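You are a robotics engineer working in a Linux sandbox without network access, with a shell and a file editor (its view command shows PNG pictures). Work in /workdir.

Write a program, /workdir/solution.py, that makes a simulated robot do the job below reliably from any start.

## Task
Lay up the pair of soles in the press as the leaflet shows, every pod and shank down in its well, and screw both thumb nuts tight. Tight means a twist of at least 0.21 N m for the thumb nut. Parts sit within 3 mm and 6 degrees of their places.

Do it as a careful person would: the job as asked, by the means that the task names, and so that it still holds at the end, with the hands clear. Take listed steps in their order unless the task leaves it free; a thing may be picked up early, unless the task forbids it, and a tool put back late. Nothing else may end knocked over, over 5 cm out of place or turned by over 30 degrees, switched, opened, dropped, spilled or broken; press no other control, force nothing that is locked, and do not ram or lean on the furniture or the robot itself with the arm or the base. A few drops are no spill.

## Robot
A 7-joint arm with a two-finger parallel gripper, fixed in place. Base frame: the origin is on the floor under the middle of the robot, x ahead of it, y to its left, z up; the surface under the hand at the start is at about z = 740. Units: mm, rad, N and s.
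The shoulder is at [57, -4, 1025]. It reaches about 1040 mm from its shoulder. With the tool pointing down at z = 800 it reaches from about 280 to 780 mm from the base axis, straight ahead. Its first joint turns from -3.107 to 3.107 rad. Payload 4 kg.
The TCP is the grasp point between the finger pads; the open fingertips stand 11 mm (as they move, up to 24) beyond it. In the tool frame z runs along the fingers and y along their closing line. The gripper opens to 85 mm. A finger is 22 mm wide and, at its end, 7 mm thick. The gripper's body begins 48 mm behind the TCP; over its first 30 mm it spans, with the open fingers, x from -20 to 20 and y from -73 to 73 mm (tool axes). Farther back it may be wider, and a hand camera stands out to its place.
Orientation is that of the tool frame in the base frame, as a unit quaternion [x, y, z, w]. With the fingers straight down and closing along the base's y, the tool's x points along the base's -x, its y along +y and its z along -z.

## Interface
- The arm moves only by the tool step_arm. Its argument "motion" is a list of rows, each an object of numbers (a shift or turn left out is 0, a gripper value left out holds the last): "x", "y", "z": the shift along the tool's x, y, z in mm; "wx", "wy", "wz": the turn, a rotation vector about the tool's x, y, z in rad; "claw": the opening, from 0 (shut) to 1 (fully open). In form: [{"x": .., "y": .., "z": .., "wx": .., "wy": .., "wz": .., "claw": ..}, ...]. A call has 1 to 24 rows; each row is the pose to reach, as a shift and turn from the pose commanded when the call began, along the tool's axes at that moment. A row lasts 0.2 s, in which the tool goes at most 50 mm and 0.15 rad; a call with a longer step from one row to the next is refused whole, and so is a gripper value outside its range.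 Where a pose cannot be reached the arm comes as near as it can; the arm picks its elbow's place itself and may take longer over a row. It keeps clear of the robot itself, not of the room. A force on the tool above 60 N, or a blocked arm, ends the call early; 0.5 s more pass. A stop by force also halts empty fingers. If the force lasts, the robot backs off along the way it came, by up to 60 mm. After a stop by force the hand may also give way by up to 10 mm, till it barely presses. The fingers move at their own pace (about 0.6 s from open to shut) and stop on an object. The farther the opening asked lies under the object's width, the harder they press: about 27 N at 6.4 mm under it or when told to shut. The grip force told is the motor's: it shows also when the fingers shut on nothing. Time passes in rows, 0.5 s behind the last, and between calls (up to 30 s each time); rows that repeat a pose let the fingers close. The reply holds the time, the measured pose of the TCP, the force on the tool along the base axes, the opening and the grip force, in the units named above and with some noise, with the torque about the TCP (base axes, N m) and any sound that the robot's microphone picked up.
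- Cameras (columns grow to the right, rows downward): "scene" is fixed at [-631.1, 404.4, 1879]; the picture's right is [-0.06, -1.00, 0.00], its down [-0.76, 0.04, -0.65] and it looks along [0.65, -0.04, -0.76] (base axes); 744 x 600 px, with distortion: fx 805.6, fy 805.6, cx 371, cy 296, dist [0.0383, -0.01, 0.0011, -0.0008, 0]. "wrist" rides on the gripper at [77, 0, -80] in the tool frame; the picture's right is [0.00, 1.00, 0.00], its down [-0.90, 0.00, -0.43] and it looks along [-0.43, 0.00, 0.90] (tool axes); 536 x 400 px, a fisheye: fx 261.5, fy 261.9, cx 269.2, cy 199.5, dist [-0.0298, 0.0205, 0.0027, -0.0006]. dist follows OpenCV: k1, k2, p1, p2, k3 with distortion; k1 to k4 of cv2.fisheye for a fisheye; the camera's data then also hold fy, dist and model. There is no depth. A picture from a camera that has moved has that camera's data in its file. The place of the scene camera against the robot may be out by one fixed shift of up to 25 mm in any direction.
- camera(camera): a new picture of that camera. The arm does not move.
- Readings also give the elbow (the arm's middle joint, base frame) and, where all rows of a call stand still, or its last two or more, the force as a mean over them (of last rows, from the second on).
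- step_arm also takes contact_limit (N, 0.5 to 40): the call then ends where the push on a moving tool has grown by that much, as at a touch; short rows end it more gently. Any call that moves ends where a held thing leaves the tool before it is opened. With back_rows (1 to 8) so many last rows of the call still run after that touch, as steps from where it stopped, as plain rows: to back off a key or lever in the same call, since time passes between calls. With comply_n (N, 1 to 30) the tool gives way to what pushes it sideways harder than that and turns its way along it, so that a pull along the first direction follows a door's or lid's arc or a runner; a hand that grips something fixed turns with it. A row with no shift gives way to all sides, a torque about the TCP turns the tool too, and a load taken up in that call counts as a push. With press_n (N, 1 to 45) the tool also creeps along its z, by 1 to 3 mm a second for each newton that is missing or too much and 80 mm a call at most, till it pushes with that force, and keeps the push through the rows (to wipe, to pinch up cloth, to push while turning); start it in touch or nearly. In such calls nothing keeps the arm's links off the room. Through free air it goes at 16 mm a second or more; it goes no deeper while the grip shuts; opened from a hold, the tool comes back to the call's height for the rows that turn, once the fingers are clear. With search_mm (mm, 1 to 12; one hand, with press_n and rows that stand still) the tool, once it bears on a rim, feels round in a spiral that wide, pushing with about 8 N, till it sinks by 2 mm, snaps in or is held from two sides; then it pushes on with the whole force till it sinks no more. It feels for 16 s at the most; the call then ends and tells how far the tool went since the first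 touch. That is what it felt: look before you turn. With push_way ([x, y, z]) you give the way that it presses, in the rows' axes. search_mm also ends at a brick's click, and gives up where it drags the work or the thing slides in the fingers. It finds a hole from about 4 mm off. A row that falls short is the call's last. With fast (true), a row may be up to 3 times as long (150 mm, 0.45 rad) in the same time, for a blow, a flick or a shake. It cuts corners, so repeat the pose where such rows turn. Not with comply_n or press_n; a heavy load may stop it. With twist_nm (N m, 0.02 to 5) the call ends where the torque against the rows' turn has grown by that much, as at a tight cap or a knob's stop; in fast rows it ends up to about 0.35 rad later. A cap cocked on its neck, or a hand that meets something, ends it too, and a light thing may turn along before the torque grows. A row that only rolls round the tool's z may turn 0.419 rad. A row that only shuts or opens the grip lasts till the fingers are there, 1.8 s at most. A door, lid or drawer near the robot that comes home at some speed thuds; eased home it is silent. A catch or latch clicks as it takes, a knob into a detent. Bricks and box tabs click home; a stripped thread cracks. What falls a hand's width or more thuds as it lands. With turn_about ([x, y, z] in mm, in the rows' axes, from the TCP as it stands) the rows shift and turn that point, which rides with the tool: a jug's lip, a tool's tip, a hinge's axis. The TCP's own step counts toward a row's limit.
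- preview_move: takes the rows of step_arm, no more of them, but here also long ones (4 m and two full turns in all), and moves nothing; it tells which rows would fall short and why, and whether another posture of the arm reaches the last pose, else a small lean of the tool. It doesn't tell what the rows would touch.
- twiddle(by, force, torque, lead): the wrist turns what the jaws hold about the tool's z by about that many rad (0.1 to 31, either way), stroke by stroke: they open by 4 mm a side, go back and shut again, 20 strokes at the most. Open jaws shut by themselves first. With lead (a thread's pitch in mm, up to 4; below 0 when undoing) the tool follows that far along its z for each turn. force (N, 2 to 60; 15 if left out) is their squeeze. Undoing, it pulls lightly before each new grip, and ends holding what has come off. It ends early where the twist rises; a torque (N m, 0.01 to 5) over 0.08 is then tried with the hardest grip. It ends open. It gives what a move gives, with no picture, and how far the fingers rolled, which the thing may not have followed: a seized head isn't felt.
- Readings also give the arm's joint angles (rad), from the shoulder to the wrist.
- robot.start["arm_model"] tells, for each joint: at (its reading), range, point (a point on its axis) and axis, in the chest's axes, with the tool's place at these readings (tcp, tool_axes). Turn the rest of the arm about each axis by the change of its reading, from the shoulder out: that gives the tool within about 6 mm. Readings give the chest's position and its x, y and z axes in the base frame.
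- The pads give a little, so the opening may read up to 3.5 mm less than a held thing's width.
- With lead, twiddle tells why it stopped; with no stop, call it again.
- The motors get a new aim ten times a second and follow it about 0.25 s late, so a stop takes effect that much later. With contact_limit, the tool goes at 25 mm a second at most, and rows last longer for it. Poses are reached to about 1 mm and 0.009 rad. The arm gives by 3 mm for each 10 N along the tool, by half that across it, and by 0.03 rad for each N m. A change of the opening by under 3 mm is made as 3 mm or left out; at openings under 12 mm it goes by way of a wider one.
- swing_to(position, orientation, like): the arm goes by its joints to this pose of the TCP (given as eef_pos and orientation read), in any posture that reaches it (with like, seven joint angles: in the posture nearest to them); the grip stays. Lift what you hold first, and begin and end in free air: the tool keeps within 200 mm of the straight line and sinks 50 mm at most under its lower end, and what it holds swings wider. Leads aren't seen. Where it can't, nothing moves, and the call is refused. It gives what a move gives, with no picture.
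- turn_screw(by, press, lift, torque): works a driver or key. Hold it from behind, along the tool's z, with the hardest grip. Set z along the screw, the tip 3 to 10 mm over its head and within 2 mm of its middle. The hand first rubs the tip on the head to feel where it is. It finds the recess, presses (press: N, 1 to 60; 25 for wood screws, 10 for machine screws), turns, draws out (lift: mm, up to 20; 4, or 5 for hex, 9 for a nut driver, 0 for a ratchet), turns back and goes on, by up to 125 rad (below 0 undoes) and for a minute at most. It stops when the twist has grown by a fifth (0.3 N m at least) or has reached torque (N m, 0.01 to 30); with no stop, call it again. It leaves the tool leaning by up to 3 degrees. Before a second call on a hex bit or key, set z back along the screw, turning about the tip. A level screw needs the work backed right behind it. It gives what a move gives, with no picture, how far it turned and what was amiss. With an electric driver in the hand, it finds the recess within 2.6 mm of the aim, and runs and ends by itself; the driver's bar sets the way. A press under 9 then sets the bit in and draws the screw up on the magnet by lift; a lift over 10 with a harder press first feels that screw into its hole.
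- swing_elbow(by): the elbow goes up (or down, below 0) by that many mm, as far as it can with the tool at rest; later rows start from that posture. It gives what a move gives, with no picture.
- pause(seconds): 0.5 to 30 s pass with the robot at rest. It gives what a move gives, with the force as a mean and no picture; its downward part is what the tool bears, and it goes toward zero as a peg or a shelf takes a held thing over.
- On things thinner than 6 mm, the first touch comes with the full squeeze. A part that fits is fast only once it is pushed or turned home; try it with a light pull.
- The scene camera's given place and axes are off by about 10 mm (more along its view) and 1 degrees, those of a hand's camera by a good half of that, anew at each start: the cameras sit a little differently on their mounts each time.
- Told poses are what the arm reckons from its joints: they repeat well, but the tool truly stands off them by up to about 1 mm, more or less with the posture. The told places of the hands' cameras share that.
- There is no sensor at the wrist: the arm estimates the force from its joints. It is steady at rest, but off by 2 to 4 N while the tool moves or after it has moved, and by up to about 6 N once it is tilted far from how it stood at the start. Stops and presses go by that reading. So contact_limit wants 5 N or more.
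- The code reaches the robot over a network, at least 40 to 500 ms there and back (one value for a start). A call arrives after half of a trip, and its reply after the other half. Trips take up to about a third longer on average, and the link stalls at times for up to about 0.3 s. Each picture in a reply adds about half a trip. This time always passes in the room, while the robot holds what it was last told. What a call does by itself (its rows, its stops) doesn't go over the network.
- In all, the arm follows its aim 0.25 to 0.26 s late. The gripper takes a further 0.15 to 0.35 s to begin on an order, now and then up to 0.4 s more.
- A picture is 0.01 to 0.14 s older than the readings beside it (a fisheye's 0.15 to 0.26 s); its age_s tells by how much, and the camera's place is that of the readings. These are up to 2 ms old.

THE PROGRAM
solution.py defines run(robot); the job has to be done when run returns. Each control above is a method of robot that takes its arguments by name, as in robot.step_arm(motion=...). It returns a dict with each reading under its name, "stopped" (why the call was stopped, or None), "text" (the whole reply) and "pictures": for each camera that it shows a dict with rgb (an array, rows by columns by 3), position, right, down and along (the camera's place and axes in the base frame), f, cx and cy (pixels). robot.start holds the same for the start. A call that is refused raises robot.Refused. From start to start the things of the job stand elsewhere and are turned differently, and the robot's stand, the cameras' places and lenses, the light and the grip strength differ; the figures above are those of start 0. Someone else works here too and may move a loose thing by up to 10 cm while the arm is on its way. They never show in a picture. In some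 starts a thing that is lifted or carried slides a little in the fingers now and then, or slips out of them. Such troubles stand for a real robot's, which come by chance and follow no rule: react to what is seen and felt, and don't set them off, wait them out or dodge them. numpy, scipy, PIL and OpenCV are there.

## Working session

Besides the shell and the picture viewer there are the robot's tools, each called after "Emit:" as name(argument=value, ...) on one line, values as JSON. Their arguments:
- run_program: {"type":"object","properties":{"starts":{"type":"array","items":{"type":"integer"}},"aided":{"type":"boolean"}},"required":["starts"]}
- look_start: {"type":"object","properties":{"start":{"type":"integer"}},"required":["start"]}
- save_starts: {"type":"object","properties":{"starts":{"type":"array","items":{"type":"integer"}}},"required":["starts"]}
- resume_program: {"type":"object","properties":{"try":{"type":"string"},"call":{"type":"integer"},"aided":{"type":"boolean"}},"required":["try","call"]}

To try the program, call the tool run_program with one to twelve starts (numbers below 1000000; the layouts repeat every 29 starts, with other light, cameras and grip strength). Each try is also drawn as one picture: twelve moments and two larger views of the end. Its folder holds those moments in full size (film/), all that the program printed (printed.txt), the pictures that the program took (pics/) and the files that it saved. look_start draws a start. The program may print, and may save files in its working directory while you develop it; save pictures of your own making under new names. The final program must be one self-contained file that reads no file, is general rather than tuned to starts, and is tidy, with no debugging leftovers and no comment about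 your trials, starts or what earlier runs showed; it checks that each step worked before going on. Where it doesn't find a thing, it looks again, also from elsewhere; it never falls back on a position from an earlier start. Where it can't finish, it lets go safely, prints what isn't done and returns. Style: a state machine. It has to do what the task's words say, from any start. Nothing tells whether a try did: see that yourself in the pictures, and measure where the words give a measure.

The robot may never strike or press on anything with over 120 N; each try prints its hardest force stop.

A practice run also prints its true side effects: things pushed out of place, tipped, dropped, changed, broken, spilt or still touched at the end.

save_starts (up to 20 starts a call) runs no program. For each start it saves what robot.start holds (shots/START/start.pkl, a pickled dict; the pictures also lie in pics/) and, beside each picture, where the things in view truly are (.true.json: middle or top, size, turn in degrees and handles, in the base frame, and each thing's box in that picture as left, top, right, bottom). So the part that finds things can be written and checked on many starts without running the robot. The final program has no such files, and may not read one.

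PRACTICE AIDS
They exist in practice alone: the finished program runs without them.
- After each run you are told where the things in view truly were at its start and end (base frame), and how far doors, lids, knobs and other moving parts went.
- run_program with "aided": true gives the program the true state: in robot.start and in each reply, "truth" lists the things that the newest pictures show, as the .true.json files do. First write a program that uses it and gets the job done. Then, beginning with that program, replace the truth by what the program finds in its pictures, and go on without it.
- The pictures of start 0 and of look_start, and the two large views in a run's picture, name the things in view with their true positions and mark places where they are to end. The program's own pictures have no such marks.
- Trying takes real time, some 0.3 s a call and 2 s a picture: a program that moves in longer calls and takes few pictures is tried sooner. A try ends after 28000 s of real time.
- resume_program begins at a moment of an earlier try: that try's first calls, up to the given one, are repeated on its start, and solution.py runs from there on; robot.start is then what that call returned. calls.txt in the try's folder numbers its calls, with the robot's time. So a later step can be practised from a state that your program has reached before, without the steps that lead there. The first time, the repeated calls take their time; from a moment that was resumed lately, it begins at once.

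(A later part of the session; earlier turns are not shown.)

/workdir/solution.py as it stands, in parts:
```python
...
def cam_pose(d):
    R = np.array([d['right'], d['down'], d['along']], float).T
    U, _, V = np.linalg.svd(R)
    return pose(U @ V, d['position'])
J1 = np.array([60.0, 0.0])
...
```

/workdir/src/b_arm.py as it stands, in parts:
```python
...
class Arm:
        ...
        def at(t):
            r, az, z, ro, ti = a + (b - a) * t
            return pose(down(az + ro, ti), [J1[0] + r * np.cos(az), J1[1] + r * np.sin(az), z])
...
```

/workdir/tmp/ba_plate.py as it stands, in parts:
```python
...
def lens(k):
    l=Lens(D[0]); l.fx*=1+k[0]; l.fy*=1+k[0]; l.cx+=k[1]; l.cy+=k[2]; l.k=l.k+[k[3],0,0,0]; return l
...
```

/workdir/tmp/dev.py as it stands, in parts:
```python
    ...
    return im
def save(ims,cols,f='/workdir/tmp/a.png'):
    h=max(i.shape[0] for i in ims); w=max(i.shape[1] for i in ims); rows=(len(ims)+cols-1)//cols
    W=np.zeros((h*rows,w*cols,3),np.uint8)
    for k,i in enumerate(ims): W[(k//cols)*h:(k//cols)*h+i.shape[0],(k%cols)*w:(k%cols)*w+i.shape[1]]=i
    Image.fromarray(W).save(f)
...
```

```bash
cd /workdir && rm src/*.py && cat > src/a_geom.py <<'E'
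"""Lays up a pair of soles in a pin press and screws the press down.

Lengths are in mm, angles in rad; poses are 4 x 4 matrices in the base frame unless said otherwise.
A part's frame lies in the middle of its underside, with x along it (on a sole toward the toe).
The press frame lies in the middle of the plate's top, with x toward the toes and y to the left.
"""
from dataclasses import dataclass, field

import cv2
import numpy as np
from scipy.interpolate import CubicSpline
from scipy.ndimage import gaussian_filter1d, maximum_filter
from scipy.spatial.transform import Rotation


# ---------------------------------------------------------------- geometry

def rotv(v):
    return Rotation.from_rotvec(np.asarray(v, float)).as_matrix()


def rotz(angle):
    c, s = np.cos(angle), np.sin(angle)
    return np.array([[c, -s, 0], [s, c, 0], [0, 0, 1.0]])


def logr(R):
    return Rotation.from_matrix(R).as_rotvec()


def wrap(angle):
    return (angle + np.pi) % (2 * np.pi) - np.pi


def ramp(x, low, high):
    return np.clip((x - low) / (high - low), 0, 1)


def pose(R=None, p=(0, 0, 0)):
    T = np.eye(4)
    if R is not None:
        T[:3, :3] = R
    T[:3, 3] = p
    return T


def flat(x, y, z, yaw=0.0):
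    return pose(rotz(yaw), (x, y, z))


def nudge(step):
    return pose(rotv(step[3:6]), step[:3])


def inv(T):
    return pose(T[:3, :3].T, -T[:3, :3].T @ T[:3, 3])


def apply(T, points):
    return np.asarray(points, float) @ T[:3, :3].T + T[:3, 3]


def raised(T, by):
    return flat(0, 0, by) @ T


def yaw_of(T):
    return np.arctan2(T[1, 0], T[0, 0])


def lean_of(T):
    return np.arccos(np.clip(T[2, 2], -1, 1))


def apart(A, B):
    """Distance between two poses as seen from above."""
    return np.linalg.norm(A[:2, 3] - B[:2, 3])


def down(heading, tilt=0.0):
    """Tool axes with the fingers down, the camera toward the heading and the tips tilted that way."""
    return rotz(heading) @ rotv([0, -tilt, 0]) @ np.diag([1.0, -1.0, -1.0])


def heading_of(T):
    return np.arctan2(T[0, 1], -T[1, 1])


def tilt_of(T):
    heading = heading_of(T)
    return np.arctan2(T[0, 2] * np.cos(heading) + T[1, 2] * np.sin(heading), -T[2, 2])


E
cat > src/b_parts.py <<'E'
# ---------------------------------------------------------------- the press and its parts

TABLE, PLATE = 740.0, 752.0
LEFT, RIGHT = 1, -1
SOLE_Y = 55.1
STUD_X, STUD_Y, STUD_TOP = -7.8, 119.3, 78.0
PINS = [(-112.0, 55.9), (-65.8, 21.3), (-66.1, 91.8), (35.6, 99.1), (57.9, 11.0), (112.0, 45.5)]
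PIN_TOP = 34.0
PRINTED = np.array([
    (-104.9, -1.2), (-100.5, -15.7), (-87.9, -24.4), (-72.8, -27.3), (-57.4, -26.0), (-42.4, -22.6), (-27.4, -18.9),
    (-12.1, -17.1), (3.2, -19.0), (17.8, -24.1), (31.8, -30.6), (46.4, -35.6), (61.8, -37.2), (77.1, -35.4),
    (91.2, -29.6), (102.1, -18.7), (104.7, -3.7), (99.7, 10.7), (89.0, 21.7), (75.6, 29.3), (61.0, 34.4),
    (45.8, 36.8), (30.4, 36.8), (15.0, 35.0), (-0.2, 32.4), (-15.5, 30.2), (-30.9, 29.1), (-46.4, 29.5),
    (-61.8, 30.0), (-77.3, 29.3), (-91.8, 24.6), (-102.7, 14.0)])
WALL, RIM, LINE = range(3)


def sole(grow, n=120, y=0.0, side=LEFT):
    """Points and outward normals of the outline printed on the plate, grown by so much."""
    count = len(PRINTED)
    curve = CubicSpline(np.arange(count + 1), np.vstack([PRINTED, PRINTED[:1]]), bc_type='periodic')
    t = np.linspace(0, count, n, endpoint=False)
    along = curve(t, 1)
    normals = np.c_[along[:, 1], -along[:, 0]] / np.linalg.norm(along, axis=1)[:, None]
    return (curve(t) + grow * normals + [0, y]) * [1, side], normals * [1, side]


def circle(x, y, radius, n=36):
    angles = np.linspace(0, 2 * np.pi, n, endpoint=False)
    normals = np.c_[np.cos(angles), np.sin(angles)]
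    return [x, y] + radius * normals, normals


def segment(a, b, n):
    along = np.subtract(b, a) / np.linalg.norm(np.subtract(b, a))
    return np.linspace(a, b, n), np.tile([along[1], -along[0]], (n, 1))


def rectangle(x, y, length, width, nx, ny, corner=2.5):
    a, b = length / 2, width / 2
    sides = [segment((corner - a, -b), (a - corner, -b), nx), segment((a, corner - b), (a, b - corner), ny),
             segment((a - corner, b), (corner - a, b), nx), segment((-a, b - corner), (-a, corner - b), ny)]
    return np.vstack([points for points, _ in sides]) + [x, y], np.vstack([normals for _, normals in sides])


class Shape:
    """The edges that a picture shows of a thing, from (curve, sort, height, drop) entries.

    A WALL is the silhouette, which lies lower by its drop where it faces the camera;
    a RIM borders a darker hollow; a LINE is thin and dark.
    """

    def __init__(self, colour, curves, side=LEFT):
        counts = [len(curve[0]) for curve, *_ in curves]
        self.colour = colour
        self.sort, heights, self.drop = (np.repeat([entry[k] for entry in curves], counts) for k in (1, 2, 3))
        self.points = np.c_[np.vstack([curve[0] for curve, *_ in curves]) * [1, side], heights]
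        self.normals = np.c_[np.vstack([curve[1] for curve, *_ in curves]) * [1, side], np.zeros(len(heights))]


@dataclass(eq=False)
class Kind:
    """A kind of part, drawn as its left-hand version."""
    name: str
    colour: str
    height: float
    outline: tuple
    wall: tuple
    marks: list = field(default_factory=list)
    relief: list = field(default_factory=list)
    symmetry: int = 1

    @property
    def round(self):
        return self.symmetry == 0

    def shape(self, side=LEFT, marked=True):
        return Shape(self.colour, [(self.outline, WALL, *self.wall)] + self.marks * marked, side)


def pod(name, colour, radius):
    rings = [(circle(0, 0, share * radius, 24), LINE, 10, 0) for share in (0.68, 0.34)]
    return Kind(name, colour, 10, circle(0, 0, radius - 0.15), (8.8, 7.8), rings, symmetry=0)


HEEL_WELL, SHANK_WELL, BALL_WELL = (-73.1, 1.0), (-12.1, 6.0), (47.9, -16.0)
SMALL_WELLS = [(42.9, 19.0), (82.9, -7.0)]
WELL_DEPTH = 10.4
WELLS = [circle(*HEEL_WELL, 19.8), rectangle(*SHANK_WELL, 61.3, 19.6, 16, 5), circle(*BALL_WELL, 13.75),
         *(circle(*well, 11.2) for well in SMALL_WELLS)]
HANDLE = (-7.5, 5.3, 68.0, 33.0)

OUTSOLE = Kind('outsole', 'dark', 8, sole(1.7), (8, 6))
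MIDSOLE = Kind('midsole', 'blue', 17, sole(1.95), (17, 16.2), [(well, RIM, 17, 0) for well in WELLS],
               [(well, 17 - WELL_DEPTH) for well in WELLS])
BOARD = Kind('press board', 'wood', 9, sole(1.95), (9, 7), relief=[(rectangle(*HANDLE, 2, 2, 0), 25)])
SHANK = Kind('shank', 'white', 10, rectangle(0, 0, 59.6, 17.8, 16, 6), (9.5, 8.5),
             [(segment((-22, y), (22, y), 10), LINE, 10, 0) for y in (-4, 0, 4)], symmetry=2)
HEEL_POD = pod('yellow heel pod', 'yellow', 19.0)
BALL_POD = pod('red ball pod', 'red', 13.0)
SMALL_POD = pod('green small pod', 'green', 10.5)
BAR = Kind('bar', 'red', 10, rectangle(0, 0, 270, 28, 40, 8), (10, 8),
           [(circle(x, 0, 4.6, 16), RIM, 10, 0) for x in (-STUD_Y, STUD_Y)], symmetry=2)
NUT = Kind('thumb nut', 'dark', 15, circle(0, 0, 14.7, 48), (14.4, 9), [(circle(0, 0, 4, 20), RIM, 15, 0)],
           symmetry=0)
PRINT = Shape('print', [(sole(0, 140, SOLE_Y, side), LINE, 0, 0) for side in (LEFT, RIGHT)])


E
cat > src/c_vision.py <<'E'
# ---------------------------------------------------------------- vision

ON_TABLE = (30, 30, 0, 0, 0, 0.5)
DIRECTIONS = 24


def tip_reach(gap):
    """How far the fingertips stand beyond the TCP at this opening."""
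    return np.sqrt(57.5 ** 2 - (min(gap, 85) / 2 - 5.5) ** 2) - 33.0


def hand_blocks(gap):
    """One half of the gripper as (half thickness along x, convex profile in y and z) in the tool frame."""
    y, tip = gap / 2, tip_reach(gap)
    return [(11.0, [(y, tip), (y + 7.8, tip), (y + 9.5, tip - 20), (y + 14, tip - 38), (y, tip - 38)]),
            (14.0, [(y, tip - 36), (y + 13, tip - 35), (y + 31, tip - 44), (y + 31, tip - 58), (y - 2, tip - 58)]),
            (20.0, [(y - 2, tip - 48), (y + 32, tip - 47), (y / 2 + 53, -85), (3, -85), (3, -66)]),
            (21.0, [(0, -49), (25, -48), (40, -85), (0, -85)])]


def sample(image, uv, how=cv2.INTER_LINEAR):
    return cv2.remap(image, *np.moveaxis(uv.astype(np.float32), -1, 0).copy(), how)


def camera_pose(picture):
    U, _, V = np.linalg.svd(np.array([picture['right'], picture['down'], picture['along']], float).T)
    return pose(U @ V, picture['position'])


def table_colour(picture):
    """The commonest bright colour in a picture of the table; it serves as white."""
    logs = np.log(cv2.GaussianBlur(picture['rgb'][:230].astype(np.float32), (0, 0), 1.5) + 4)
    a, b, light = logs[..., 0] - logs[..., 1], logs[..., 2] - logs[..., 1], logs.mean(2)
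    lit = light > np.percentile(light, 90) - 0.6
    counts, edges_a, edges_b = np.histogram2d(a[lit], b[lit], bins=60, range=[[-0.2, 0.4], [-0.45, 0.15]])
    i, j = np.unravel_index(cv2.GaussianBlur(counts, (0, 0), 1.5).argmax(), counts.shape)
    near = lit & (np.hypot(a - edges_a[i], b - edges_b[j]) < 0.04)
    return np.exp([np.median(a[near]), 0, np.median(b[near])])


class Fisheye:
    def __init__(self, picture):
        self.focal = np.array([picture['f'], picture['fy']])
        self.centre = np.array([picture['cx'], picture['cy']])
        self.terms = np.r_[picture['dist'][3::-1], 1.0]

    def project(self, points):
        radius = np.hypot(points[..., 0], points[..., 1]) + 1e-9
        angle = np.arctan2(radius, points[..., 2])
        gain = angle * np.polyval(self.terms, angle ** 2) / radius
        return points[..., :2] * gain[..., None] * self.focal + self.centre

    def rays(self, uv):
        xy = (uv - self.centre) / self.focal
        angle = bent = np.linalg.norm(xy, axis=-1, keepdims=True) + 1e-12
        for _ in range(6):
            angle = bent / np.polyval(self.terms, angle ** 2)
        return np.concatenate([xy / bent * np.sin(angle), np.cos(angle)], axis=-1)


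class View:
    """A white-balanced wrist picture with its pose and a mask of the pixels that nothing hides."""

    def __init__(self, picture, tool, mount, gap, white):
        self.lens = Fisheye(picture)
        self.tool = tool
        self.T = tool @ mount
        self.rgb = (picture['rgb'] / white).astype(np.float32)
        logs = np.log(cv2.GaussianBlur(self.rgb, (0, 0), 0.7) + 6)
        self.a, self.b = logs[..., 0] - logs[..., 1], logs[..., 2] - logs[..., 1]
        self.light = np.log(self.rgb.mean(2) + 6)
        self.clear = np.zeros(self.light.shape, np.uint8)
        cv2.circle(self.clear, self.lens.centre.astype(int), int(self.lens.focal[0] * 1.05), 1, -1)
        self.clear[:3] = self.clear[-3:] = self.clear[:, :3] = self.clear[:, -3:] = 0
        for side in (1, -1):
            for half, profile in hand_blocks(gap):
                self.hide(apply(tool, [(x, side * y, z) for x in (-half, half) for y, z in profile]))

    def hide(self, corners):
        """Masks the convex body with these corners."""
        uv = self.pixels(np.linspace(corners[:, None], corners[None], 4).reshape(-1, 3))
        hull = cv2.convexHull(uv.round().astype(np.int32))
        cv2.fillConvexPoly(self.clear, hull, 0)
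        cv2.polylines(self.clear, [hull], True, 0, 3)

    def pixels(self, points):
        return self.lens.project(apply(inv(self.T), points))

    def shows(self, points):
        uv = self.pixels(points)
        return sample(self.clear, uv.reshape(len(uv), -1, 2), cv2.INTER_NEAREST).reshape(uv.shape[:-1]) > 0

    def ground(self, uv, z):
        rays = self.lens.rays(uv) @ self.T[:3, :3].T
        return self.T[:2, 3] + rays[:, :2] * (z - self.T[2, 3]) / np.minimum(rays[:, 2:], -1e-3)

    def tone(self, colour):
        """An image in which things of this colour are bright."""
        a, b = self.a, self.b
        if colour == 'blue':
            return 0.6 * (b - a)
        if colour == 'wood':
            return 1.5 * (a - b)
        if colour == 'yellow':
            return np.minimum(-b, 1.2)
        if colour == 'red':
            return a - 0.3 * np.abs(b)
        if colour == 'green':
            return -a - 0.6 * b
        if colour == 'white':
            return self.light + np.where(b - a < 0.2, 3 * (b - a), 0.8 - (b - a))
        return -self.light

    def colour_at(self, points):
        """Median (a, b, light) over those of the points that show."""
        uv = self.pixels(points)[self.shows(points)][None]
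        if uv.shape[1] < 3:
            return np.full(3, np.nan)
        return np.array([np.median(sample(image, uv)) for image in (self.a, self.b, self.light)])


@dataclass
class Edges:
    """For each point of a shape: where it lies, and the edge found across it in the picture."""
    points: np.ndarray
    uv: np.ndarray
    out: np.ndarray
    shift: np.ndarray
    found: np.ndarray
    seen: np.ndarray

    def misses(self, lens, in_camera):
        return ((lens.project(apply(in_camera, self.points)) - self.uv) * self.out).sum(1)[self.found]


def trace(view, shape, T, reach):
    """Looks for the shape's edges within reach pixels of where the pose puts them."""
    in_camera = inv(view.T) @ T
    points = shape.points.copy()
    points[:, 2] -= shape.drop * (((inv(in_camera)[:3, 3] - points) * shape.normals).sum(1) > 0)
    uv, ahead, outside = (view.lens.project(apply(in_camera, points + step))
                          for step in (0, np.cross([0, 0, 1.0], shape.normals), shape.normals))
    along = (ahead - uv) / np.linalg.norm(ahead - uv, axis=1)[:, None]
    out = np.c_[along[:, 1], -along[:, 0]]
    out *= np.sign(((outside - uv) * out).sum(1) + 1e-9)[:, None]
    steps = np.arange(-np.ceil(reach) - 3, np.ceil(reach) + 3.1, 0.5)
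    strip = uv[:, None] + out[:, None] * steps[:, None]

    def slope(image, order=1):
        profile = sum(sample(image, strip + k * along[:, None], cv2.INTER_CUBIC) for k in (-1, 0, 1)) / 3
        return gaussian_filter1d(profile, 1.7, axis=1, order=order)

    score = np.where((shape.sort == LINE)[:, None], 8 * slope(view.light, 2), 3 * slope(view.light))
    sharpness = score.copy()
    wall = shape.sort == WALL
    if wall.any():
        score[wall] = -2 * slope(view.tone(shape.colour))[wall]
        sharpness[wall] = np.linalg.norm(slope(view.rgb)[wall], axis=2)
    free = cv2.erode(sample(view.clear, strip, cv2.INTER_NEAREST), np.ones((1, 5), np.uint8)) > 0
    liking = np.minimum(score, 0.096 + 0.2 * score) * np.exp(-0.5 * (steps / reach) ** 2) * free
    liking[:, 1:-1] *= (score[:, 1:-1] >= score[:, :-2]) & (score[:, 1:-1] >= score[:, 2:])
    rows = np.arange(len(points))
    best = liking[:, 5:-5].argmax(1) + 5
    seen = free[:, len(steps) // 2]
    found = (score[rows, best] > 0.022) & (liking[rows, best] > 0) & seen
    sharpest = sharpness[rows[:, None], best[:, None] + np.arange(-3, 4)].argmax(1) - 3
    peaked = np.abs(sharpest) < 3
    best = best + sharpest * peaked
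    low, mid, high = (np.where(peaked, sharpness[rows, best + k], score[rows, best + k]) for k in (-1, 0, 1))
    shift = steps[best] + 0.25 * np.clip((low - high) / np.minimum(low - 2 * mid + high, -1e-9), -1, 1)
    return Edges(points, uv + out * shift[:, None], out, shift, found, seen)


def settle(misses, z, scales):
    """Robust least squares on pixel misses, with a unit Gaussian prior on the unknowns z."""
    start = misses(z)
    J = np.array([(misses(z + 1e-4 * axis) - start) / 1e-4 for axis in np.eye(len(z))]).T
    for scale in scales:
        miss = misses(z)
        weight = (1 + (miss / scale) ** 2) ** -1.5
        z = z - np.linalg.solve(J.T @ (J * weight[:, None]) + np.eye(len(z)), J.T @ (weight * miss) + z)
    return z


@dataclass
class Fit:
    """A pose, the share of the shape that is in view, and the share of that which lies on edges."""
    T: np.ndarray
    seen: float
    match: float


def fit(views, shape, guess, slack=ON_TABLE, reaches=(7, 4, 2.5, 2)):
    """Moves the shape onto its edges; slack tells how freely it shifts and turns along its own axes."""
    axes = np.diag(slack)[np.array(slack) > 0]
    z = np.zeros(len(axes))
    for reach in reaches:
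        traced = [(view, trace(view, shape, guess @ nudge(z @ axes), reach)) for view in views]

        def misses(z):
            T = guess @ nudge(z @ axes)
            return np.concatenate([edges.misses(view.lens, inv(view.T) @ T) for view, edges in traced])

        z = settle(misses, z, np.geomspace(reach / 2, max(reach / 6, 0.4), 5))
    T = guess @ nudge(z @ axes)
    traced = [trace(view, shape, T, 2) for view in views]
    seen = sum(edges.seen.sum() for edges in traced)
    hits = sum((edges.found & (np.abs(edges.shift) < 1)).sum() for edges in traced)
    return Fit(T, seen / len(views) / len(shape.points), hits / max(seen, 1))


def edge_pixels(view, colour):
    """Pixels on the borders of a colour (or on printed lines), with outward directions and strengths."""
    if colour == 'print':
        image = cv2.GaussianBlur(view.light, (0, 0), 0.8)
        xx, yy, xy = (cv2.Sobel(image, cv2.CV_32F, *order) / 4 for order in ((2, 0), (0, 2), (1, 1)))
        strength, angle = 1.5 * (xx + yy + np.hypot(xx - yy, 2 * xy)), np.arctan2(2 * xy, xx - yy) / 2
    else:
        image = cv2.GaussianBlur(view.tone(colour), (0, 0), 0.8)
        x, y = (cv2.Sobel(image, cv2.CV_32F, *order) / -8 for order in ((1, 0), (0, 1)))
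        strength, angle = np.hypot(x, y), np.arctan2(y, x)
    out = np.dstack([np.cos(angle), np.sin(angle)])
    uv = np.dstack(np.indices(image.shape)[::-1]).astype(float)
    keep = (strength > 0.02) & (view.clear > 0)
    keep &= (strength >= sample(strength, uv + out)) & (strength >= sample(strength, uv - out))
    return uv[keep], out[keep], ramp(strength[keep], 0.0, 0.045)


def search(view, shape, z, symmetry=1, count=6, span=480):
    """Rough poses at which the shape, lying flat at height z, agrees with the picture's edges; best first."""
    size = np.abs(shape.points[:, :2]).max()
    cell = 4.0 if size > 60 else 2.0
    rim = int(size * 1.3 / cell) + 2
    n = int(2 * span / cell)
    corner = view.T[:2, 3] - span - rim * cell
    uv, out, strength = edge_pixels(view, shape.colour)
    votes = np.zeros((DIRECTIONS, n + 2 * rim, n + 2 * rim), np.uint8)
    top, foot = z + shape.points[0, 2], z + shape.points[0, 2] - shape.drop[0]
    along = view.ground(uv + out[:, ::-1] * [0.5, -0.5], top) - view.ground(uv, top)
    normals = along[:, ::-1] * [1, -1]
    facing = ((view.T[:2, 3] - view.ground(uv, top)) * normals).sum(1) > 0
    cells = ((view.ground(uv, np.where(facing, foot, top)[:, None]) - corner) / cell).round().astype(int)
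    bins = (np.arctan2(normals[:, 1], normals[:, 0]) / (2 * np.pi) * DIRECTIONS).round().astype(int)
    inside = ((cells >= 0) & (cells < n + 2 * rim)).all(1)
    for turn in (0, DIRECTIONS // 2) if shape.colour == 'print' else (0,):
        np.maximum.at(votes, ((bins[inside] + turn) % DIRECTIONS, *cells[inside].T), (100 * strength[inside]).astype(np.uint8))
    votes = np.maximum(votes, maximum_filter(votes, 3, mode='wrap') // 5 * 4)
    grid = np.dstack([*np.indices(votes.shape[1:]) * cell + corner[:, None, None], np.full(votes.shape[1:], top)])
    votes[:, ~view.shows(grid)] = 35
    chosen = np.flatnonzero(shape.sort == shape.sort[0])
    chosen = chosen[::max(1, len(chosen) // 44)]
    best, best_yaw = np.zeros((n, n), np.uint16), np.zeros((n, n))
    for yaw in np.arange(0, 2 * np.pi / symmetry, 1.4 * cell / size) if symmetry else [0.0]:
        offsets = (shape.points[chosen] @ rotz(yaw).T / cell).round().astype(int) + rim
        ways = (np.arctan2(shape.normals[chosen, 1], shape.normals[chosen, 0]) + yaw) / (2 * np.pi) * DIRECTIONS
        total = np.zeros((n, n), np.uint16)
        for (i, j, _), way in zip(offsets, ways.round().astype(int) % DIRECTIONS):
            total += votes[way, i:i + n, j:j + n]
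        best_yaw[total > best] = yaw
        np.maximum(best, total, out=best)
    guesses = []
    while len(guesses) < count and best.max() > 50 * len(chosen):
        i, j = np.unravel_index(best.argmax(), best.shape)
        guesses.append(flat(*(corner + (np.array([i, j]) + rim) * cell), z, best_yaw[i, j]))
        best[max(i - 5, 0):i + 6, max(j - 5, 0):j + 7] = 0
    return guesses


def calibrate(views, mount, press):
    """Finds where the camera truly sits on the hand, and the press, from views of the printed outlines."""
    slack = np.r_[[10] * 3, [0.02] * 3, 30, 30, 0.1, np.tile([0.15] * 3 + [0.0003] * 3, len(views))]
    traced = [trace(view, PRINT, fit([view], PRINT, press, (20, 20, 15, 0.03, 0.03, 0.05)).T, 2) for view in views]

    def poses(z):
        x = z * slack
        return mount @ nudge(x[:6]), press @ flat(x[6], x[7], 0, x[8]), x[9:].reshape(-1, 6)

    def misses(z):
        camera, plate, errors = poses(z)
        return np.concatenate([edges.misses(view.lens, inv(view.tool @ nudge(error) @ camera) @ plate)
                               for view, edges, error in zip(views, traced, errors)])

    z = np.zeros(len(slack))
    for scales in ((30, 10, 5), (3, 1.5, 1), (0.7, 0.5, 0.5)):
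        z = settle(misses, z, scales)
    return *poses(z)[:2], np.median(np.abs(misses(z)))


E
cat > tmp/lib.py <<'E'
import sys,json,glob,os,pickle,time
import numpy as np
from PIL import Image
np.set_printoptions(precision=3,suppress=True,linewidth=200)
for _f in sorted(glob.glob('/workdir/src/*.py')): exec(compile(open(_f).read(),_f,'exec'))
def load(f):
    d=json.load(open(f.replace('.png','.json'))); d['rgb']=np.array(Image.open(f).convert('RGB')); return d
_a=np.radians(25.46); MT=pose(np.array([[0,1,0],[-np.cos(_a),0,-np.sin(_a)],[-np.sin(_a),0,np.cos(_a)]]).T,[77,0,-80])
def mkview(f,mount=MT,gap=85,white=None):
    d=load(f); return View(d,camera_pose(d)@inv(MT),mount,gap,table_colour(d) if white is None else white)
def save(ims,cols,f='/workdir/tmp/a.png'):
    h=max(i.shape[0] for i in ims); w=max(i.shape[1] for i in ims); rows=(len(ims)+cols-1)//cols
    W=np.zeros((h*rows,w*cols,3),np.uint8)
    for k,i in enumerate(ims): W[(k//cols)*h:(k//cols)*h+i.shape[0],(k%cols)*w:(k%cols)*w+i.shape[1]]=i
    Image.fromarray(W).save(f)
def draw(v,items,scale=2,box=None,mask=True):
    im=np.clip(255*(v.rgb/255)**0.7,0,255).astype(np.uint8)
    if mask: im[v.clear==0]=im[v.clear==0]*0.7+np.array([40,0,40])
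    im=cv2.resize(im,None,fx=scale,fy=scale,interpolation=cv2.INTER_CUBIC)
    for shape,T in items:
        e=trace(v,shape,T,2); u=v.pixels(apply(T,e.points))
        for p,o,s,d in zip(u,e.found,e.seen,e.shift):
            if s: cv2.circle(im,tuple(((p+0.5)*scale-0.5).round().astype(int)),1,(0,255,255) if o and abs(d)<1 else (255,0,255),-1)
    if box is not None: im=im[int(box[1]*scale):int(box[3]*scale),int(box[0]*scale):int(box[2]*scale)]
    return im
def ortho(v,Tf,xr,yr,z,res):
    X,Y=np.meshgrid(np.arange(xr[0],xr[1],res),np.arange(yr[1],yr[0],-res))
    return np.clip(255*(np.maximum(sample(v.rgb,v.pixels(apply(Tf,np.stack([X,Y,np.full_like(X,z)],-1))),cv2.INTER_CUBIC),0)/255)**.7,0,255).astype(np.uint8)
def crop(v,P,half,n=300,gam=0.6):
    c=apply(inv(v.T),P); z=c/np.linalg.norm(c); up=v.T[:3,:3].T@[0,0,1.]
    x=np.cross(z,up); x/=np.linalg.norm(x); y=np.cross(z,x)
    a,b=np.meshgrid(np.linspace(-half,half,n),np.linspace(-half,half,n))
    im=sample(v.rgb,v.lens.project(c+a[...,None]*x+b[...,None]*y),cv2.INTER_CUBIC)
    return np.clip(255*(np.maximum(im,0)/255.)**gam,0,255).astype(np.uint8)
def truth(n):
    out={}
    for f in sorted(glob.glob(f'/workdir/shots/{n%29}/pics/*.true.json')):
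        for t in json.load(open(f))['things']: out[(t['name'],round(t['centre'][0]),round(t['centre'][1]))]=t
    return list(out.values())
def xyy(T): return np.r_[T[:3,3],np.degrees(yaw_of(T))].round(1)
E
cat > tmp/t_plate.py <<'E'
from lib import *
for s in (2,8,13,21):
    for f in sorted(glob.glob(f'/workdir/runs/006_start{s}/pics/*wrist.png')):
        v=mkview(f); t=time.time(); g=search(v,PRINT,PLATE,count=3)
        fs=[fit([v],PRINT,T,(20,20,15,.03,.03,.1)) for T in g]
        print(s,f[-13:-10],round(time.time()-t,2),[(xyy(f.T).tolist(),round(f.seen,2),round(f.match,2)) for f in fs])
E
cd tmp && python t_plate.py | sed 's/np.float64//g'
```

```text
2 000 0.13 [([459.9, 395.1, 751.4, 46.0], (1.0), (0.93)), ([358.0, -209.2, 743.5, 91.3], (1.0), (0.42)), ([380.9, -83.1, 754.4, -97.0], (1.0), (0.31))]
2 004 0.13 [([361.1, -496.7, 761.8, -128.5], (1.0), (0.4)), ([431.3, -315.3, 759.3, -35.3], (1.0), (0.31)), ([367.6, -544.7, 744.7, -92.5], (1.0), (0.46))]
2 006 0.12 [([379.0, -54.1, 744.8, 67.2], (0.99), (0.35)), ([477.0, -391.0, 744.2, 106.9], (1.0), (0.5)), ([464.1, -401.0, 753.9, 77.2], (1.0), (0.44))]
2 008 0.12 [([466.6, 382.9, 746.9, 45.8], (0.95), (0.98)), ([601.4, -267.5, 759.0, 97.5], (1.0), (0.43)), ([348.3, 101.2, 756.7, -55.2], (0.93), (0.36))]
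2 011 0.12 [([471.6, 386.9, 750.7, 45.8], (1.0), (0.98)), ([278.8, 577.6, 758.0, -145.1], (1.0), (0.41)), ([295.1, 591.0, 744.6, 52.2], (1.0), (0.38))]
2 013 0.12 [([474.0, 393.4, 753.7, 45.6], (1.0), (0.93)), ([-213.1, 498.9, 744.7, -13.3], (1.0), (0.43)), ([-238.8, 526.9, 752.1, -174.9], (1.0), (0.44))]
8 000 0.12 [([423.8, 429.7, 754.9, 45.1], (1.0), (0.9)), ([138.0, 223.9, 748.6, 146.7], (1.0), (0.3)), ([113.8, 173.9, 751.9, -103.1], (1.0), (0.38))]
8 004 0.13 [([348.8, -493.8, 751.3, 45.9], (0.99), (0.49)), ([429.1, -588.2, 751.5, 77.7], (1.0), (0.44)), ([416.1, -489.2, 756.2, -116.0], (1.0), (0.37))]
8 007 0.12 [([706.9, 147.3, 750.6, 44.1], (1.0), (0.6)), ([498.5, -404.1, 767.2, 59.8], (1.0), (0.52)), ([533.7, -405.4, 746.9, 75.7], (1.0), (0.45))]
8 009 0.11 [([437.8, 420.9, 753.2, 44.8], (0.96), (0.96)), ([709.8, 155.2, 752.6, 43.4], (1.0), (0.6)), ([617.0, -269.0, 759.7, 102.5], (1.0), (0.47))]
8 012 0.11 [([438.5, 424.1, 755.7, 44.9], (1.0), (0.99)), ([708.3, 167.2, 761.3, 39.3], (1.0), (0.6)), ([323.6, 481.4, 755.4, -136.4], (1.0), (0.29))]
8 014 0.12 [([437.5, 428.0, 758.5, 44.9], (1.0), (0.92)), ([-193.0, 518.4, 759.7, -146.0], (1.0), (0.45)), ([-225.0, 549.7, 755.8, -12.9], (1.0), (0.39))]
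13 000 0.12 [([296.3, 580.1, 748.0, 104.6], (1.0), (0.39)), ([311.6, 493.7, 745.7, 101.0], (1.0), (0.33)), ([327.3, 546.7, 740.2, 90.8], (1.0), (0.36))]
13 004 0.12 [([184.0, -583.8, 742.9, 37.0], (1.0), (0.4)), ([133.2, -631.4, 752.2, 35.6], (1.0), (0.53)), ([204.4, -555.4, 741.1, 45.7], (1.0), (0.45))]
13 006 0.11 [([606.8, 150.2, 759.7, -0.6], (0.99), (0.92)), ([601.8, 317.7, 751.0, -2.4], (1.0), (0.62)), ([562.9, -0.9, 747.9, -6.4], (1.0), (0.6))]
13 008 0.12 [([601.8, 149.5, 755.0, -0.5], (1.0), (0.97)), ([234.2, 594.9, 744.5, -63.9], (1.0), (0.54)), ([295.1, 567.6, 757.5, -67.7], (1.0), (0.48))]
13 011 0.12 [([597.8, 146.6, 749.9, -0.5], (0.97), (0.87)), ([226.6, 586.2, 747.8, -46.3], (1.0), (0.48)), ([170.2, 573.3, 750.8, -44.8], (1.0), (0.46))]
13 013 0.13 [([183.9, 621.8, 744.2, 4.3], (1.0), (0.48)), ([98.7, 598.5, 754.0, 91.8], (1.0), (0.47)), ([202.7, 579.8, 745.5, 76.4], (1.0), (0.39))]
21 000 0.12 [([501.9, 148.5, 750.5, -0.1], (1.0), (0.94)), ([264.5, 343.5, 751.5, 97.1], (1.0), (0.4)), ([272.0, 237.4, 748.0, -92.3], (1.0), (0.36))]
21 004 0.12 [([191.4, -546.6, 761.5, 56.9], (0.96), (0.41)), ([149.0, -589.5, 755.1, 49.4], (1.0), (0.45)), ([171.1, -579.5, 751.0, 60.2], (1.0), (0.46))]
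21 006 0.12 [([531.1, -15.1, 742.9, 4.4], (1.0), (0.65)), ([506.3, 142.9, 751.9, -0.2], (0.8), (0.92)), ([595.4, 163.9, 747.1, 99.8], (0.99), (0.32))]
21 009 0.12 [([507.4, 144.2, 751.9, -0.1], (1.0), (0.97)), ([499.9, 387.8, 751.8, -22.2], (1.0), (0.4)), ([560.4, 392.6, 750.5, -80.3], (1.0), (0.33))]
21 011 0.12 [([147.0, 588.1, 750.6, -66.8], (1.0), (0.55)), ([145.9, 650.5, 762.8, -57.9], (1.0), (0.44)), ([97.0, 600.0, 751.7, -37.6], (1.0), (0.56))]
21 014 0.14 [([154.8, 560.3, 749.0, 91.0], (1.0), (0.45)), ([87.4, 520.6, 753.9, -99.2], (1.0), (0.4)), ([95.0, 611.9, 748.5, -89.4], (1.0), (0.44))]
```

```bash
cd /workdir && cat > src/d_arm.py <<'E'
# ---------------------------------------------------------------- the arm

BASE_AXIS = np.array([60.0, 0.0])
SHOULDER = np.array([60.0, 0.0, 1025.0])
WRIST_TO_TCP = 309.5
STROKE = 85.0


class Setback(Exception):
    """A step did not work out; the text tells what was seen or felt."""


def polar(T):
    """Radius and azimuth round the base axis, height, roll against the azimuth and tilt of a tool pose."""
    x, y = T[:2, 3] - BASE_AXIS
    azimuth = np.arctan2(y, x)
    return np.array([np.hypot(x, y), azimuth, T[2, 3], wrap(heading_of(T) - azimuth), tilt_of(T)])


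def from_polar(radius, azimuth, z, roll, tilt):
    x, y = BASE_AXIS + radius * np.array([np.cos(azimuth), np.sin(azimuth)])
    return pose(down(azimuth + roll, tilt), (x, y, z))


def eased(count):
    """Shares of a way that start and end gently and never step by more than 1 / count."""
    n = int(np.ceil(count)) + 3
    speeds = np.minimum(np.minimum(np.arange(1, n + 1), np.arange(n, 0, -1)), 2.5)
    return np.cumsum(speeds) / speeds.sum()


class Arm:
    """Drives the robot by poses in the base frame and keeps its latest readings."""

    def __init__(self, robot):
        self.robot = robot
        self.read(robot.start)
        self.aim = self.T.copy()

    def read(self, reply):
        self.T = pose(Rotation.from_quat(reply['orientation']).as_matrix(), reply['eef_pos'])
        self.gap = reply['finger_gap']
        self.joints = np.array(reply['joint angles'])
        self.force = np.array(reply['contact_force'])
        self.stopped = reply.get('stopped')
        if self.stopped:  #DEV
            log('   stopped:', self.stopped[:150], 'force', self.force, 'z %.1f' % self.T[2, 3])  #DEV
        return reply

    def rows(self, poses):
        steps = [inv(self.aim) @ T for T in poses]
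        return [dict(zip(('x', 'y', 'z', 'wx', 'wy', 'wz'), map(float, np.r_[step[:3, 3], logr(step[:3, :3])])))
                for step in steps]

    def send(self, poses, gap=None, **options):
        rows = self.rows(poses)
        if gap is not None:
            rows[0]['claw'] = float(np.clip(gap / STROKE, 0, 1))
        reply = self.read(self.robot.step_arm(motion=rows, **options))
        arrived = self.is_at(poses[-1]) and not self.stopped
        self.aim = (poses[-1] if arrived else self.T).copy()
        return reply

    def is_at(self, T, within=2.5):
        miss = inv(T) @ self.T
        return np.linalg.norm(miss[:3, 3]) < within and np.linalg.norm(logr(miss[:3, :3])) < 0.007 * within

    def follow(self, poses, gap=None, **options):
        """Runs through the poses; False if something ended the move early."""
        for first in range(0, len(poses), 24):
            chunk = poses[first:first + 24]
            self.send(chunk, None if first else gap, **options)
            if self.stopped or not self.is_at(chunk[-1], 8):
                return False
        return True

    def line(self, T, step=40.0, gap=None, **options):
        shift, turn = T[:3, 3] - self.aim[:3, 3], logr(self.aim[:3, :3].T @ T[:3, :3])
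        shares = eased(max(np.linalg.norm(shift) / step, np.linalg.norm(turn) / 0.12))
        poses = [pose(self.aim[:3, :3] @ rotv(turn * s), self.aim[:3, 3] + shift * s) for s in shares]
        return self.follow(poses, gap, **options)

    def arc(self, T, start=None, step=38.0):
        """Poses on the way round the base to T; the wrist rolls by the side that its range allows."""
        a, b = polar(self.aim if start is None else start), polar(T)
        if start is None:
            a[3] = self.joints[6] + wrap(a[3] - self.joints[6])
        if abs(b[3] - a[3]) > np.pi and abs(b[3]) > np.pi - 0.12:
            b[3] -= 2 * np.pi * np.sign(b[3])
        way = b - a
        length = np.linalg.norm([way[0], way[1] * max(a[0], b[0]), way[2]])
        shares = eased(max(length / step, np.hypot(way[1] + way[3], way[4]) / 0.125))
        return [from_polar(*(a + way * s)) for s in shares[:-1]] + [T]

    def grip(self, gap):
        self.send([self.aim], gap)


E
cat > src/f_job.py <<'E'
# ---------------------------------------------------------------- the job

class Job:
    def __init__(self, robot):
        self.robot = robot
        self.arm = Arm(robot)
        self.told_mount = inv(self.arm.T) @ camera_pose(robot.start['pictures']['wrist'])
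        self.mount = self.told_mount
        self.white = np.ones(3)
        self.press = None

    def look(self, balance=False):
        picture = self.robot.camera(camera='wrist')['pictures']['wrist']
        if balance:
            self.white = table_colour(picture)
        return View(picture, camera_pose(picture) @ inv(self.told_mount), self.mount, self.arm.gap, self.white)

    def fly(self, T):
        self.arm.follow(self.arm.arc(T) + [T])

    def find_press(self):
        for azimuth in np.radians([22, 50, -5, 80, -35]):
            self.fly(from_polar(500, azimuth, 1050, 0, 0.35))
            view = self.look(balance=True)
            for guess in search(view, PRINT, PLATE, count=3):
                found = fit([view], PRINT, guess, (20, 20, 15, 0.03, 0.03, 0.1))
                if found.match > 0.78 and found.seen > 0.7:
                    self.press = flat(*found.T[:2, 3], PLATE, yaw_of(found.T))
                    return self.gauge

    def gauge(self):
        views = []
        for x, y, z, heading, tilt in ((0, 40, 140, np.pi / 2, 0.1), (-25, 60, 115, 0, 0.2), (-70, 0, 170, 0, 0.3),
                                       (-25, -60, 115, 0, 0.2), (0, -40, 140, -np.pi / 2, 0.1)):
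            self.fly(self.press @ pose(down(heading, tilt), (x, y, z)))
            views.append(self.look())
        self.mount, self.press, miss = calibrate(views, self.mount, self.press)
        log('press', self.press[:3, 3], np.degrees(yaw_of(self.press)), 'miss', miss)  #DEV
        np.savez('calib.npz', mount=self.mount, told=self.told_mount, press=self.press, white=self.white)  #DEV
        return self.survey

    def survey(self):
        middle = polar(self.press)[1]
        for turn in np.radians([-55, -28, 0, 28, 55]):
            self.fly(from_polar(500, middle + turn, 1050, 0, 0.35))
            self.look()


def log(*words):  #DEV
    print(*[np.round(w, 2) if isinstance(w, (np.ndarray, float)) else w for w in words])  #DEV


def run(robot):
    state = Job(robot).find_press
    while state:
        state = state()
E
cat > build.sh <<'E'
#!/bin/bash
# ./build.sh [final|extra.py]
cd /workdir
if [ "$1" = final ]; then cat src/*.py | grep -v '#DEV' | cat -s > /tmp/s.py; python tmp/tidy.py /tmp/s.py > solution.py
else cat src/*.py $1 > solution.py; fi
python -c "import solution"
E
chmod +x build.sh; ./build.sh; python - <<'E'
import sys; sys.path.insert(0,'/workdir/tmp')
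from lib import *
for c in (0.1,1,2,3,5,10,20.5): print(c,np.diff(np.r_[0,eased(c)]).max()*c,len(eased(c)))
d=pickle.load(open('shots/3/start.pkl','rb')); print(d.keys()); print(d['orientation'])
E
```

```text
0.1 0.03333333333333334 4
1 0.33333333333333337 4
2 0.5882352941176471 5
3 0.6818181818181819 6
5 0.78125 8
10 0.8771929824561409 13
20.5 0.9151785714285727 24
dict_keys(['stopped', 'text', 'clock', 'eef_pos', 'orientation', 'contact_force', 'torque', 'finger_gap', 'gripper_force', 'joint angles', 'elbow', 'chest position', 'chest axes', 'pictures', 'arm_model'])
[0.0, 1.0, 0.0, 0.0]
```

Emit:
run_program(starts=[0,1,3,4])

```text
start 0: the program ran to its end; ended at 44 s after 23 calls; force stops 0; side effects: none; picture: runs/007_start0/film.png
truly, at the start (base frame, mm): left outsole middle [288.0, 581.0, 744.0], turned -45.0 degrees; left midsole middle [662.0, 228.0, 748.0], turned -45.0 degrees; left press board middle [141.0, 810.0, 752.0], turned -40.0 degrees; yellow heel pod middle [34.0, 524.0, 745.0], turned -134.0 degrees; red ball pod middle [132.0, 456.0, 745.0], turned 34.0 degrees; green small pod middle [-90.0, 656.0, 745.0], turned 18.0 degrees; green small pod middle [7.0, 583.0, 745.0], turned -65.0 degrees; white arch shank middle [41.0, 631.0, 745.0], turned -162.0 degrees; right outsole middle [599.0, 312.0, 744.0], turned -47.0 degrees; right midsole middle [241.0, 705.0, 748.0], turned -60.0 degrees; right press board middle [776.0, 159.0, 752.0], turned -35.0 degrees; yellow heel pod middle [425.0, 153.0, 745.0], turned 95.0 degrees; red ball pod middle [579.0, 36.0, 745.0], turned -38.0 degrees; green small pod middle [489.0, 132.0, 745.0], turned 27.0 degrees; green small pod middle [508.0, 87.0, 745.0], turned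 -53.0 degrees; white arch shank middle [729.0, -28.0, 745.0], turned -9.0 degrees
truly, at the end (base frame, mm): left outsole middle [288.0, 581.0, 744.0], turned -45.0 degrees; left midsole middle [662.0, 228.0, 748.0], turned -45.0 degrees; left press board middle [141.0, 810.0, 752.0], turned -40.0 degrees; yellow heel pod middle [34.0, 524.0, 745.0], turned -134.0 degrees; red ball pod middle [132.0, 456.0, 745.0], turned 34.0 degrees; green small pod middle [-90.0, 656.0, 745.0], turned 18.0 degrees; green small pod middle [7.0, 583.0, 745.0], turned -65.0 degrees; white arch shank middle [41.0, 631.0, 745.0], turned -162.0 degrees; right outsole middle [599.0, 312.0, 744.0], turned -47.0 degrees; right midsole middle [241.0, 705.0, 748.0], turned -60.0 degrees; right press board middle [776.0, 159.0, 752.0], turned -35.0 degrees; yellow heel pod middle [425.0, 153.0, 745.0], turned 95.0 degrees; red ball pod middle [579.0, 36.0, 745.0], turned -38.0 degrees; green small pod middle [489.0, 132.0, 745.0], turned 27.0 degrees; green small pod middle [508.0, 87.0, 745.0], turned -53.0 degrees; white arch shank middle [729.0, -28.0, 745.0], turned -9.0 degrees
press [431.48 422.7  752.  ] 44.84 miss 0.12

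start 1: the program ran to its end; ended at 49 s after 23 calls; force stops 0; side effects: none; picture: runs/007_start1/film.png
truly, at the start (base frame, mm): left outsole middle [293.0, 565.0, 744.0], turned -43.0 degrees; left midsole middle [660.0, 202.0, 748.0], turned -46.0 degrees; left press board middle [68.0, 756.0, 752.0], turned -162.0 degrees; yellow heel pod middle [117.0, 460.0, 745.0], turned -50.0 degrees; red ball pod middle [123.0, 390.0, 745.0], turned 39.0 degrees; green small pod middle [58.0, 482.0, 745.0], turned 93.0 degrees; green small pod middle [4.0, 518.0, 745.0], turned 111.0 degrees; white arch shank middle [85.0, 522.0, 745.0], turned 47.0 degrees; right outsole middle [581.0, 287.0, 744.0], turned -54.0 degrees; right midsole middle [213.0, 637.0, 748.0], turned -44.0 degrees; right press board middle [755.0, 52.0, 752.0], turned -148.0 degrees; yellow heel pod middle [476.0, 132.0, 745.0], turned 126.0 degrees; red ball pod middle [597.0, 62.0, 745.0], turned 142.0 degrees; green small pod middle [694.0, -76.0, 745.0], turned 93.0 degrees; green small pod middle [533.0, 50.0, 745.0], turned -110.0 degrees; white arch shank middle [598.0, -38.0, 745.0], turned -51.0 degrees
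truly, at the end (base frame, mm): left outsole middle [293.0, 565.0, 744.0], turned -43.0 degrees; left midsole middle [660.0, 202.0, 748.0], turned -46.0 degrees; left press board middle [68.0, 756.0, 752.0], turned -162.0 degrees; yellow heel pod middle [117.0, 460.0, 745.0], turned -50.0 degrees; red ball pod middle [123.0, 390.0, 745.0], turned 39.0 degrees; green small pod middle [58.0, 482.0, 745.0], turned 93.0 degrees; green small pod middle [4.0, 518.0, 745.0], turned 111.0 degrees; white arch shank middle [85.0, 522.0, 745.0], turned 47.0 degrees; right outsole middle [581.0, 287.0, 744.0], turned -54.0 degrees; right midsole middle [213.0, 637.0, 748.0], turned -44.0 degrees; right press board middle [755.0, 52.0, 752.0], turned -148.0 degrees; yellow heel pod middle [476.0, 132.0, 745.0], turned 126.0 degrees; red ball pod middle [597.0, 62.0, 745.0], turned 142.0 degrees; green small pod middle [694.0, -76.0, 745.0], turned 93.0 degrees; green small pod middle [533.0, 50.0, 745.0], turned -110.0 degrees; white arch shank middle [598.0, -38.0, 745.0], turned -51.0 degrees
press [430.58 423.51 752.  ] 44.92 miss 0.1

start 3: the program ran to its end; ended at 46 s after 23 calls; force stops 0; side effects: none; picture: runs/007_start3/film.png
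truly, at the start (base frame, mm): left outsole middle [545.0, 213.0, 744.0], turned -89.0 degrees; left midsole middle [695.0, -312.0, 748.0], turned 91.0 degrees; left press board middle [604.0, 421.0, 752.0], turned -90.0 degrees; yellow heel pod middle [420.0, 320.0, 745.0], turned 5.0 degrees; red ball pod middle [480.0, 537.0, 745.0], turned -132.0 degrees; green small pod middle [437.0, 389.0, 745.0], turned 86.0 degrees; green small pod middle [386.0, 223.0, 745.0], turned -160.0 degrees; white arch shank middle [580.0, 506.0, 745.0], turned 112.0 degrees; right outsole middle [610.0, -211.0, 744.0], turned -92.0 degrees; right midsole middle [665.0, 318.0, 748.0], turned -85.0 degrees; right press board middle [784.0, -490.0, 752.0], turned 149.0 degrees; yellow heel pod middle [479.0, -499.0, 745.0], turned -62.0 degrees; red ball pod middle [594.0, -395.0, 745.0], turned -64.0 degrees; green small pod middle [471.0, -245.0, 745.0], turned 92.0 degrees; green small pod middle [444.0, -145.0, 745.0], turned -116.0 degrees; white arch shank middle [647.0, -457.0, 745.0], turned -36.0 degrees
truly, at the end (base frame, mm): left outsole middle [545.0, 213.0, 744.0], turned -89.0 degrees; left midsole middle [695.0, -312.0, 748.0], turned 91.0 degrees; left press board middle [604.0, 421.0, 752.0], turned -90.0 degrees; yellow heel pod middle [420.0, 320.0, 745.0], turned 5.0 degrees; red ball pod middle [480.0, 537.0, 745.0], turned -132.0 degrees; green small pod middle [437.0, 389.0, 745.0], turned 86.0 degrees; green small pod middle [386.0, 223.0, 745.0], turned -160.0 degrees; white arch shank middle [580.0, 506.0, 745.0], turned 112.0 degrees; right outsole middle [610.0, -211.0, 744.0], turned -92.0 degrees; right midsole middle [665.0, 318.0, 748.0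], turned -85.0 degrees; right press board middle [784.0, -490.0, 752.0], turned 149.0 degrees; red ball pod middle [594.0, -395.0, 745.0], turned -64.0 degrees; white arch shank middle [647.0, -457.0, 745.0], turned -36.0 degrees; red clamp bar middle [377.0, -51.0, 745.0], turned -90.0 degrees; thumb nut middle [402.0, 164.0, 747.0], turned 82.0 degrees; thumb nut middle [504.0, -385.0, 747.0], turned -148.0 degrees
press [603.97  -4.17 752.  ] 0.01 miss 0.1

start 4: the program ran to its end; ended at 44 s after 23 calls; force stops 0; side effects: none; picture: runs/007_start4/film.png
truly, at the start (base frame, mm): left outsole middle [498.0, 346.0, 744.0], turned -87.0 degrees; left midsole middle [616.0, -203.0, 748.0], turned -74.0 degrees; left press board middle [598.0, 634.0, 752.0], turned 68.0 degrees; yellow heel pod middle [383.0, 656.0, 745.0], turned -171.0 degrees; red ball pod middle [429.0, 590.0, 745.0], turned 19.0 degrees; green small pod middle [321.0, 145.0, 745.0], turned -93.0 degrees; green small pod middle [345.0, 349.0, 745.0], turned -87.0 degrees; white arch shank middle [367.0, 494.0, 745.0], turned -3.0 degrees; right outsole middle [556.0, -69.0, 744.0], turned -89.0 degrees; right midsole middle [504.0, 482.0, 748.0], turned -96.0 degrees; right press board middle [516.0, -397.0, 752.0], turned 136.0 degrees; yellow heel pod middle [342.0, -108.0, 745.0], turned -79.0 degrees; red ball pod middle [349.0, -314.0, 745.0], turned 73.0 degrees; green small pod middle [416.0, 36.0, 745.0], turned -73.0 degrees; green small pod middle [409.0, -253.0, 745.0], turned -89.0 degrees; white arch shank middle [392.0, -181.0, 745.0], turned -63.0 degrees
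truly, at the end (base frame, mm): left outsole middle [498.0, 346.0, 744.0], turned -87.0 degrees; left midsole middle [616.0, -203.0, 748.0], turned -74.0 degrees; left press board middle [598.0, 634.0, 752.0], turned 68.0 degrees; yellow heel pod middle [383.0, 656.0, 745.0], turned -171.0 degrees; red ball pod middle [429.0, 590.0, 745.0], turned 19.0 degrees; green small pod middle [321.0, 145.0, 745.0], turned -93.0 degrees; green small pod middle [345.0, 349.0, 745.0], turned -87.0 degrees; white arch shank middle [367.0, 494.0, 745.0], turned -3.0 degrees; right outsole middle [556.0, -69.0, 744.0], turned -89.0 degrees; right midsole middle [504.0, 482.0, 748.0], turned -96.0 degrees; right press board middle [516.0, -397.0, 752.0], turned 136.0 degrees; yellow heel pod middle [342.0, -108.0, 745.0], turned -79.0 degrees; red ball pod middle [349.0, -314.0, 745.0], turned 73.0 degrees; green small pod middle [416.0, 36.0, 745.0], turned -73.0 degrees; green small pod middle [409.0, -253.0, 745.0], turned -89.0 degrees; white arch shank middle [392.0, -181.0, 745.0], turned -63.0 degrees
press [554.61 145.39 752.  ] -0.26 miss 0.1
```

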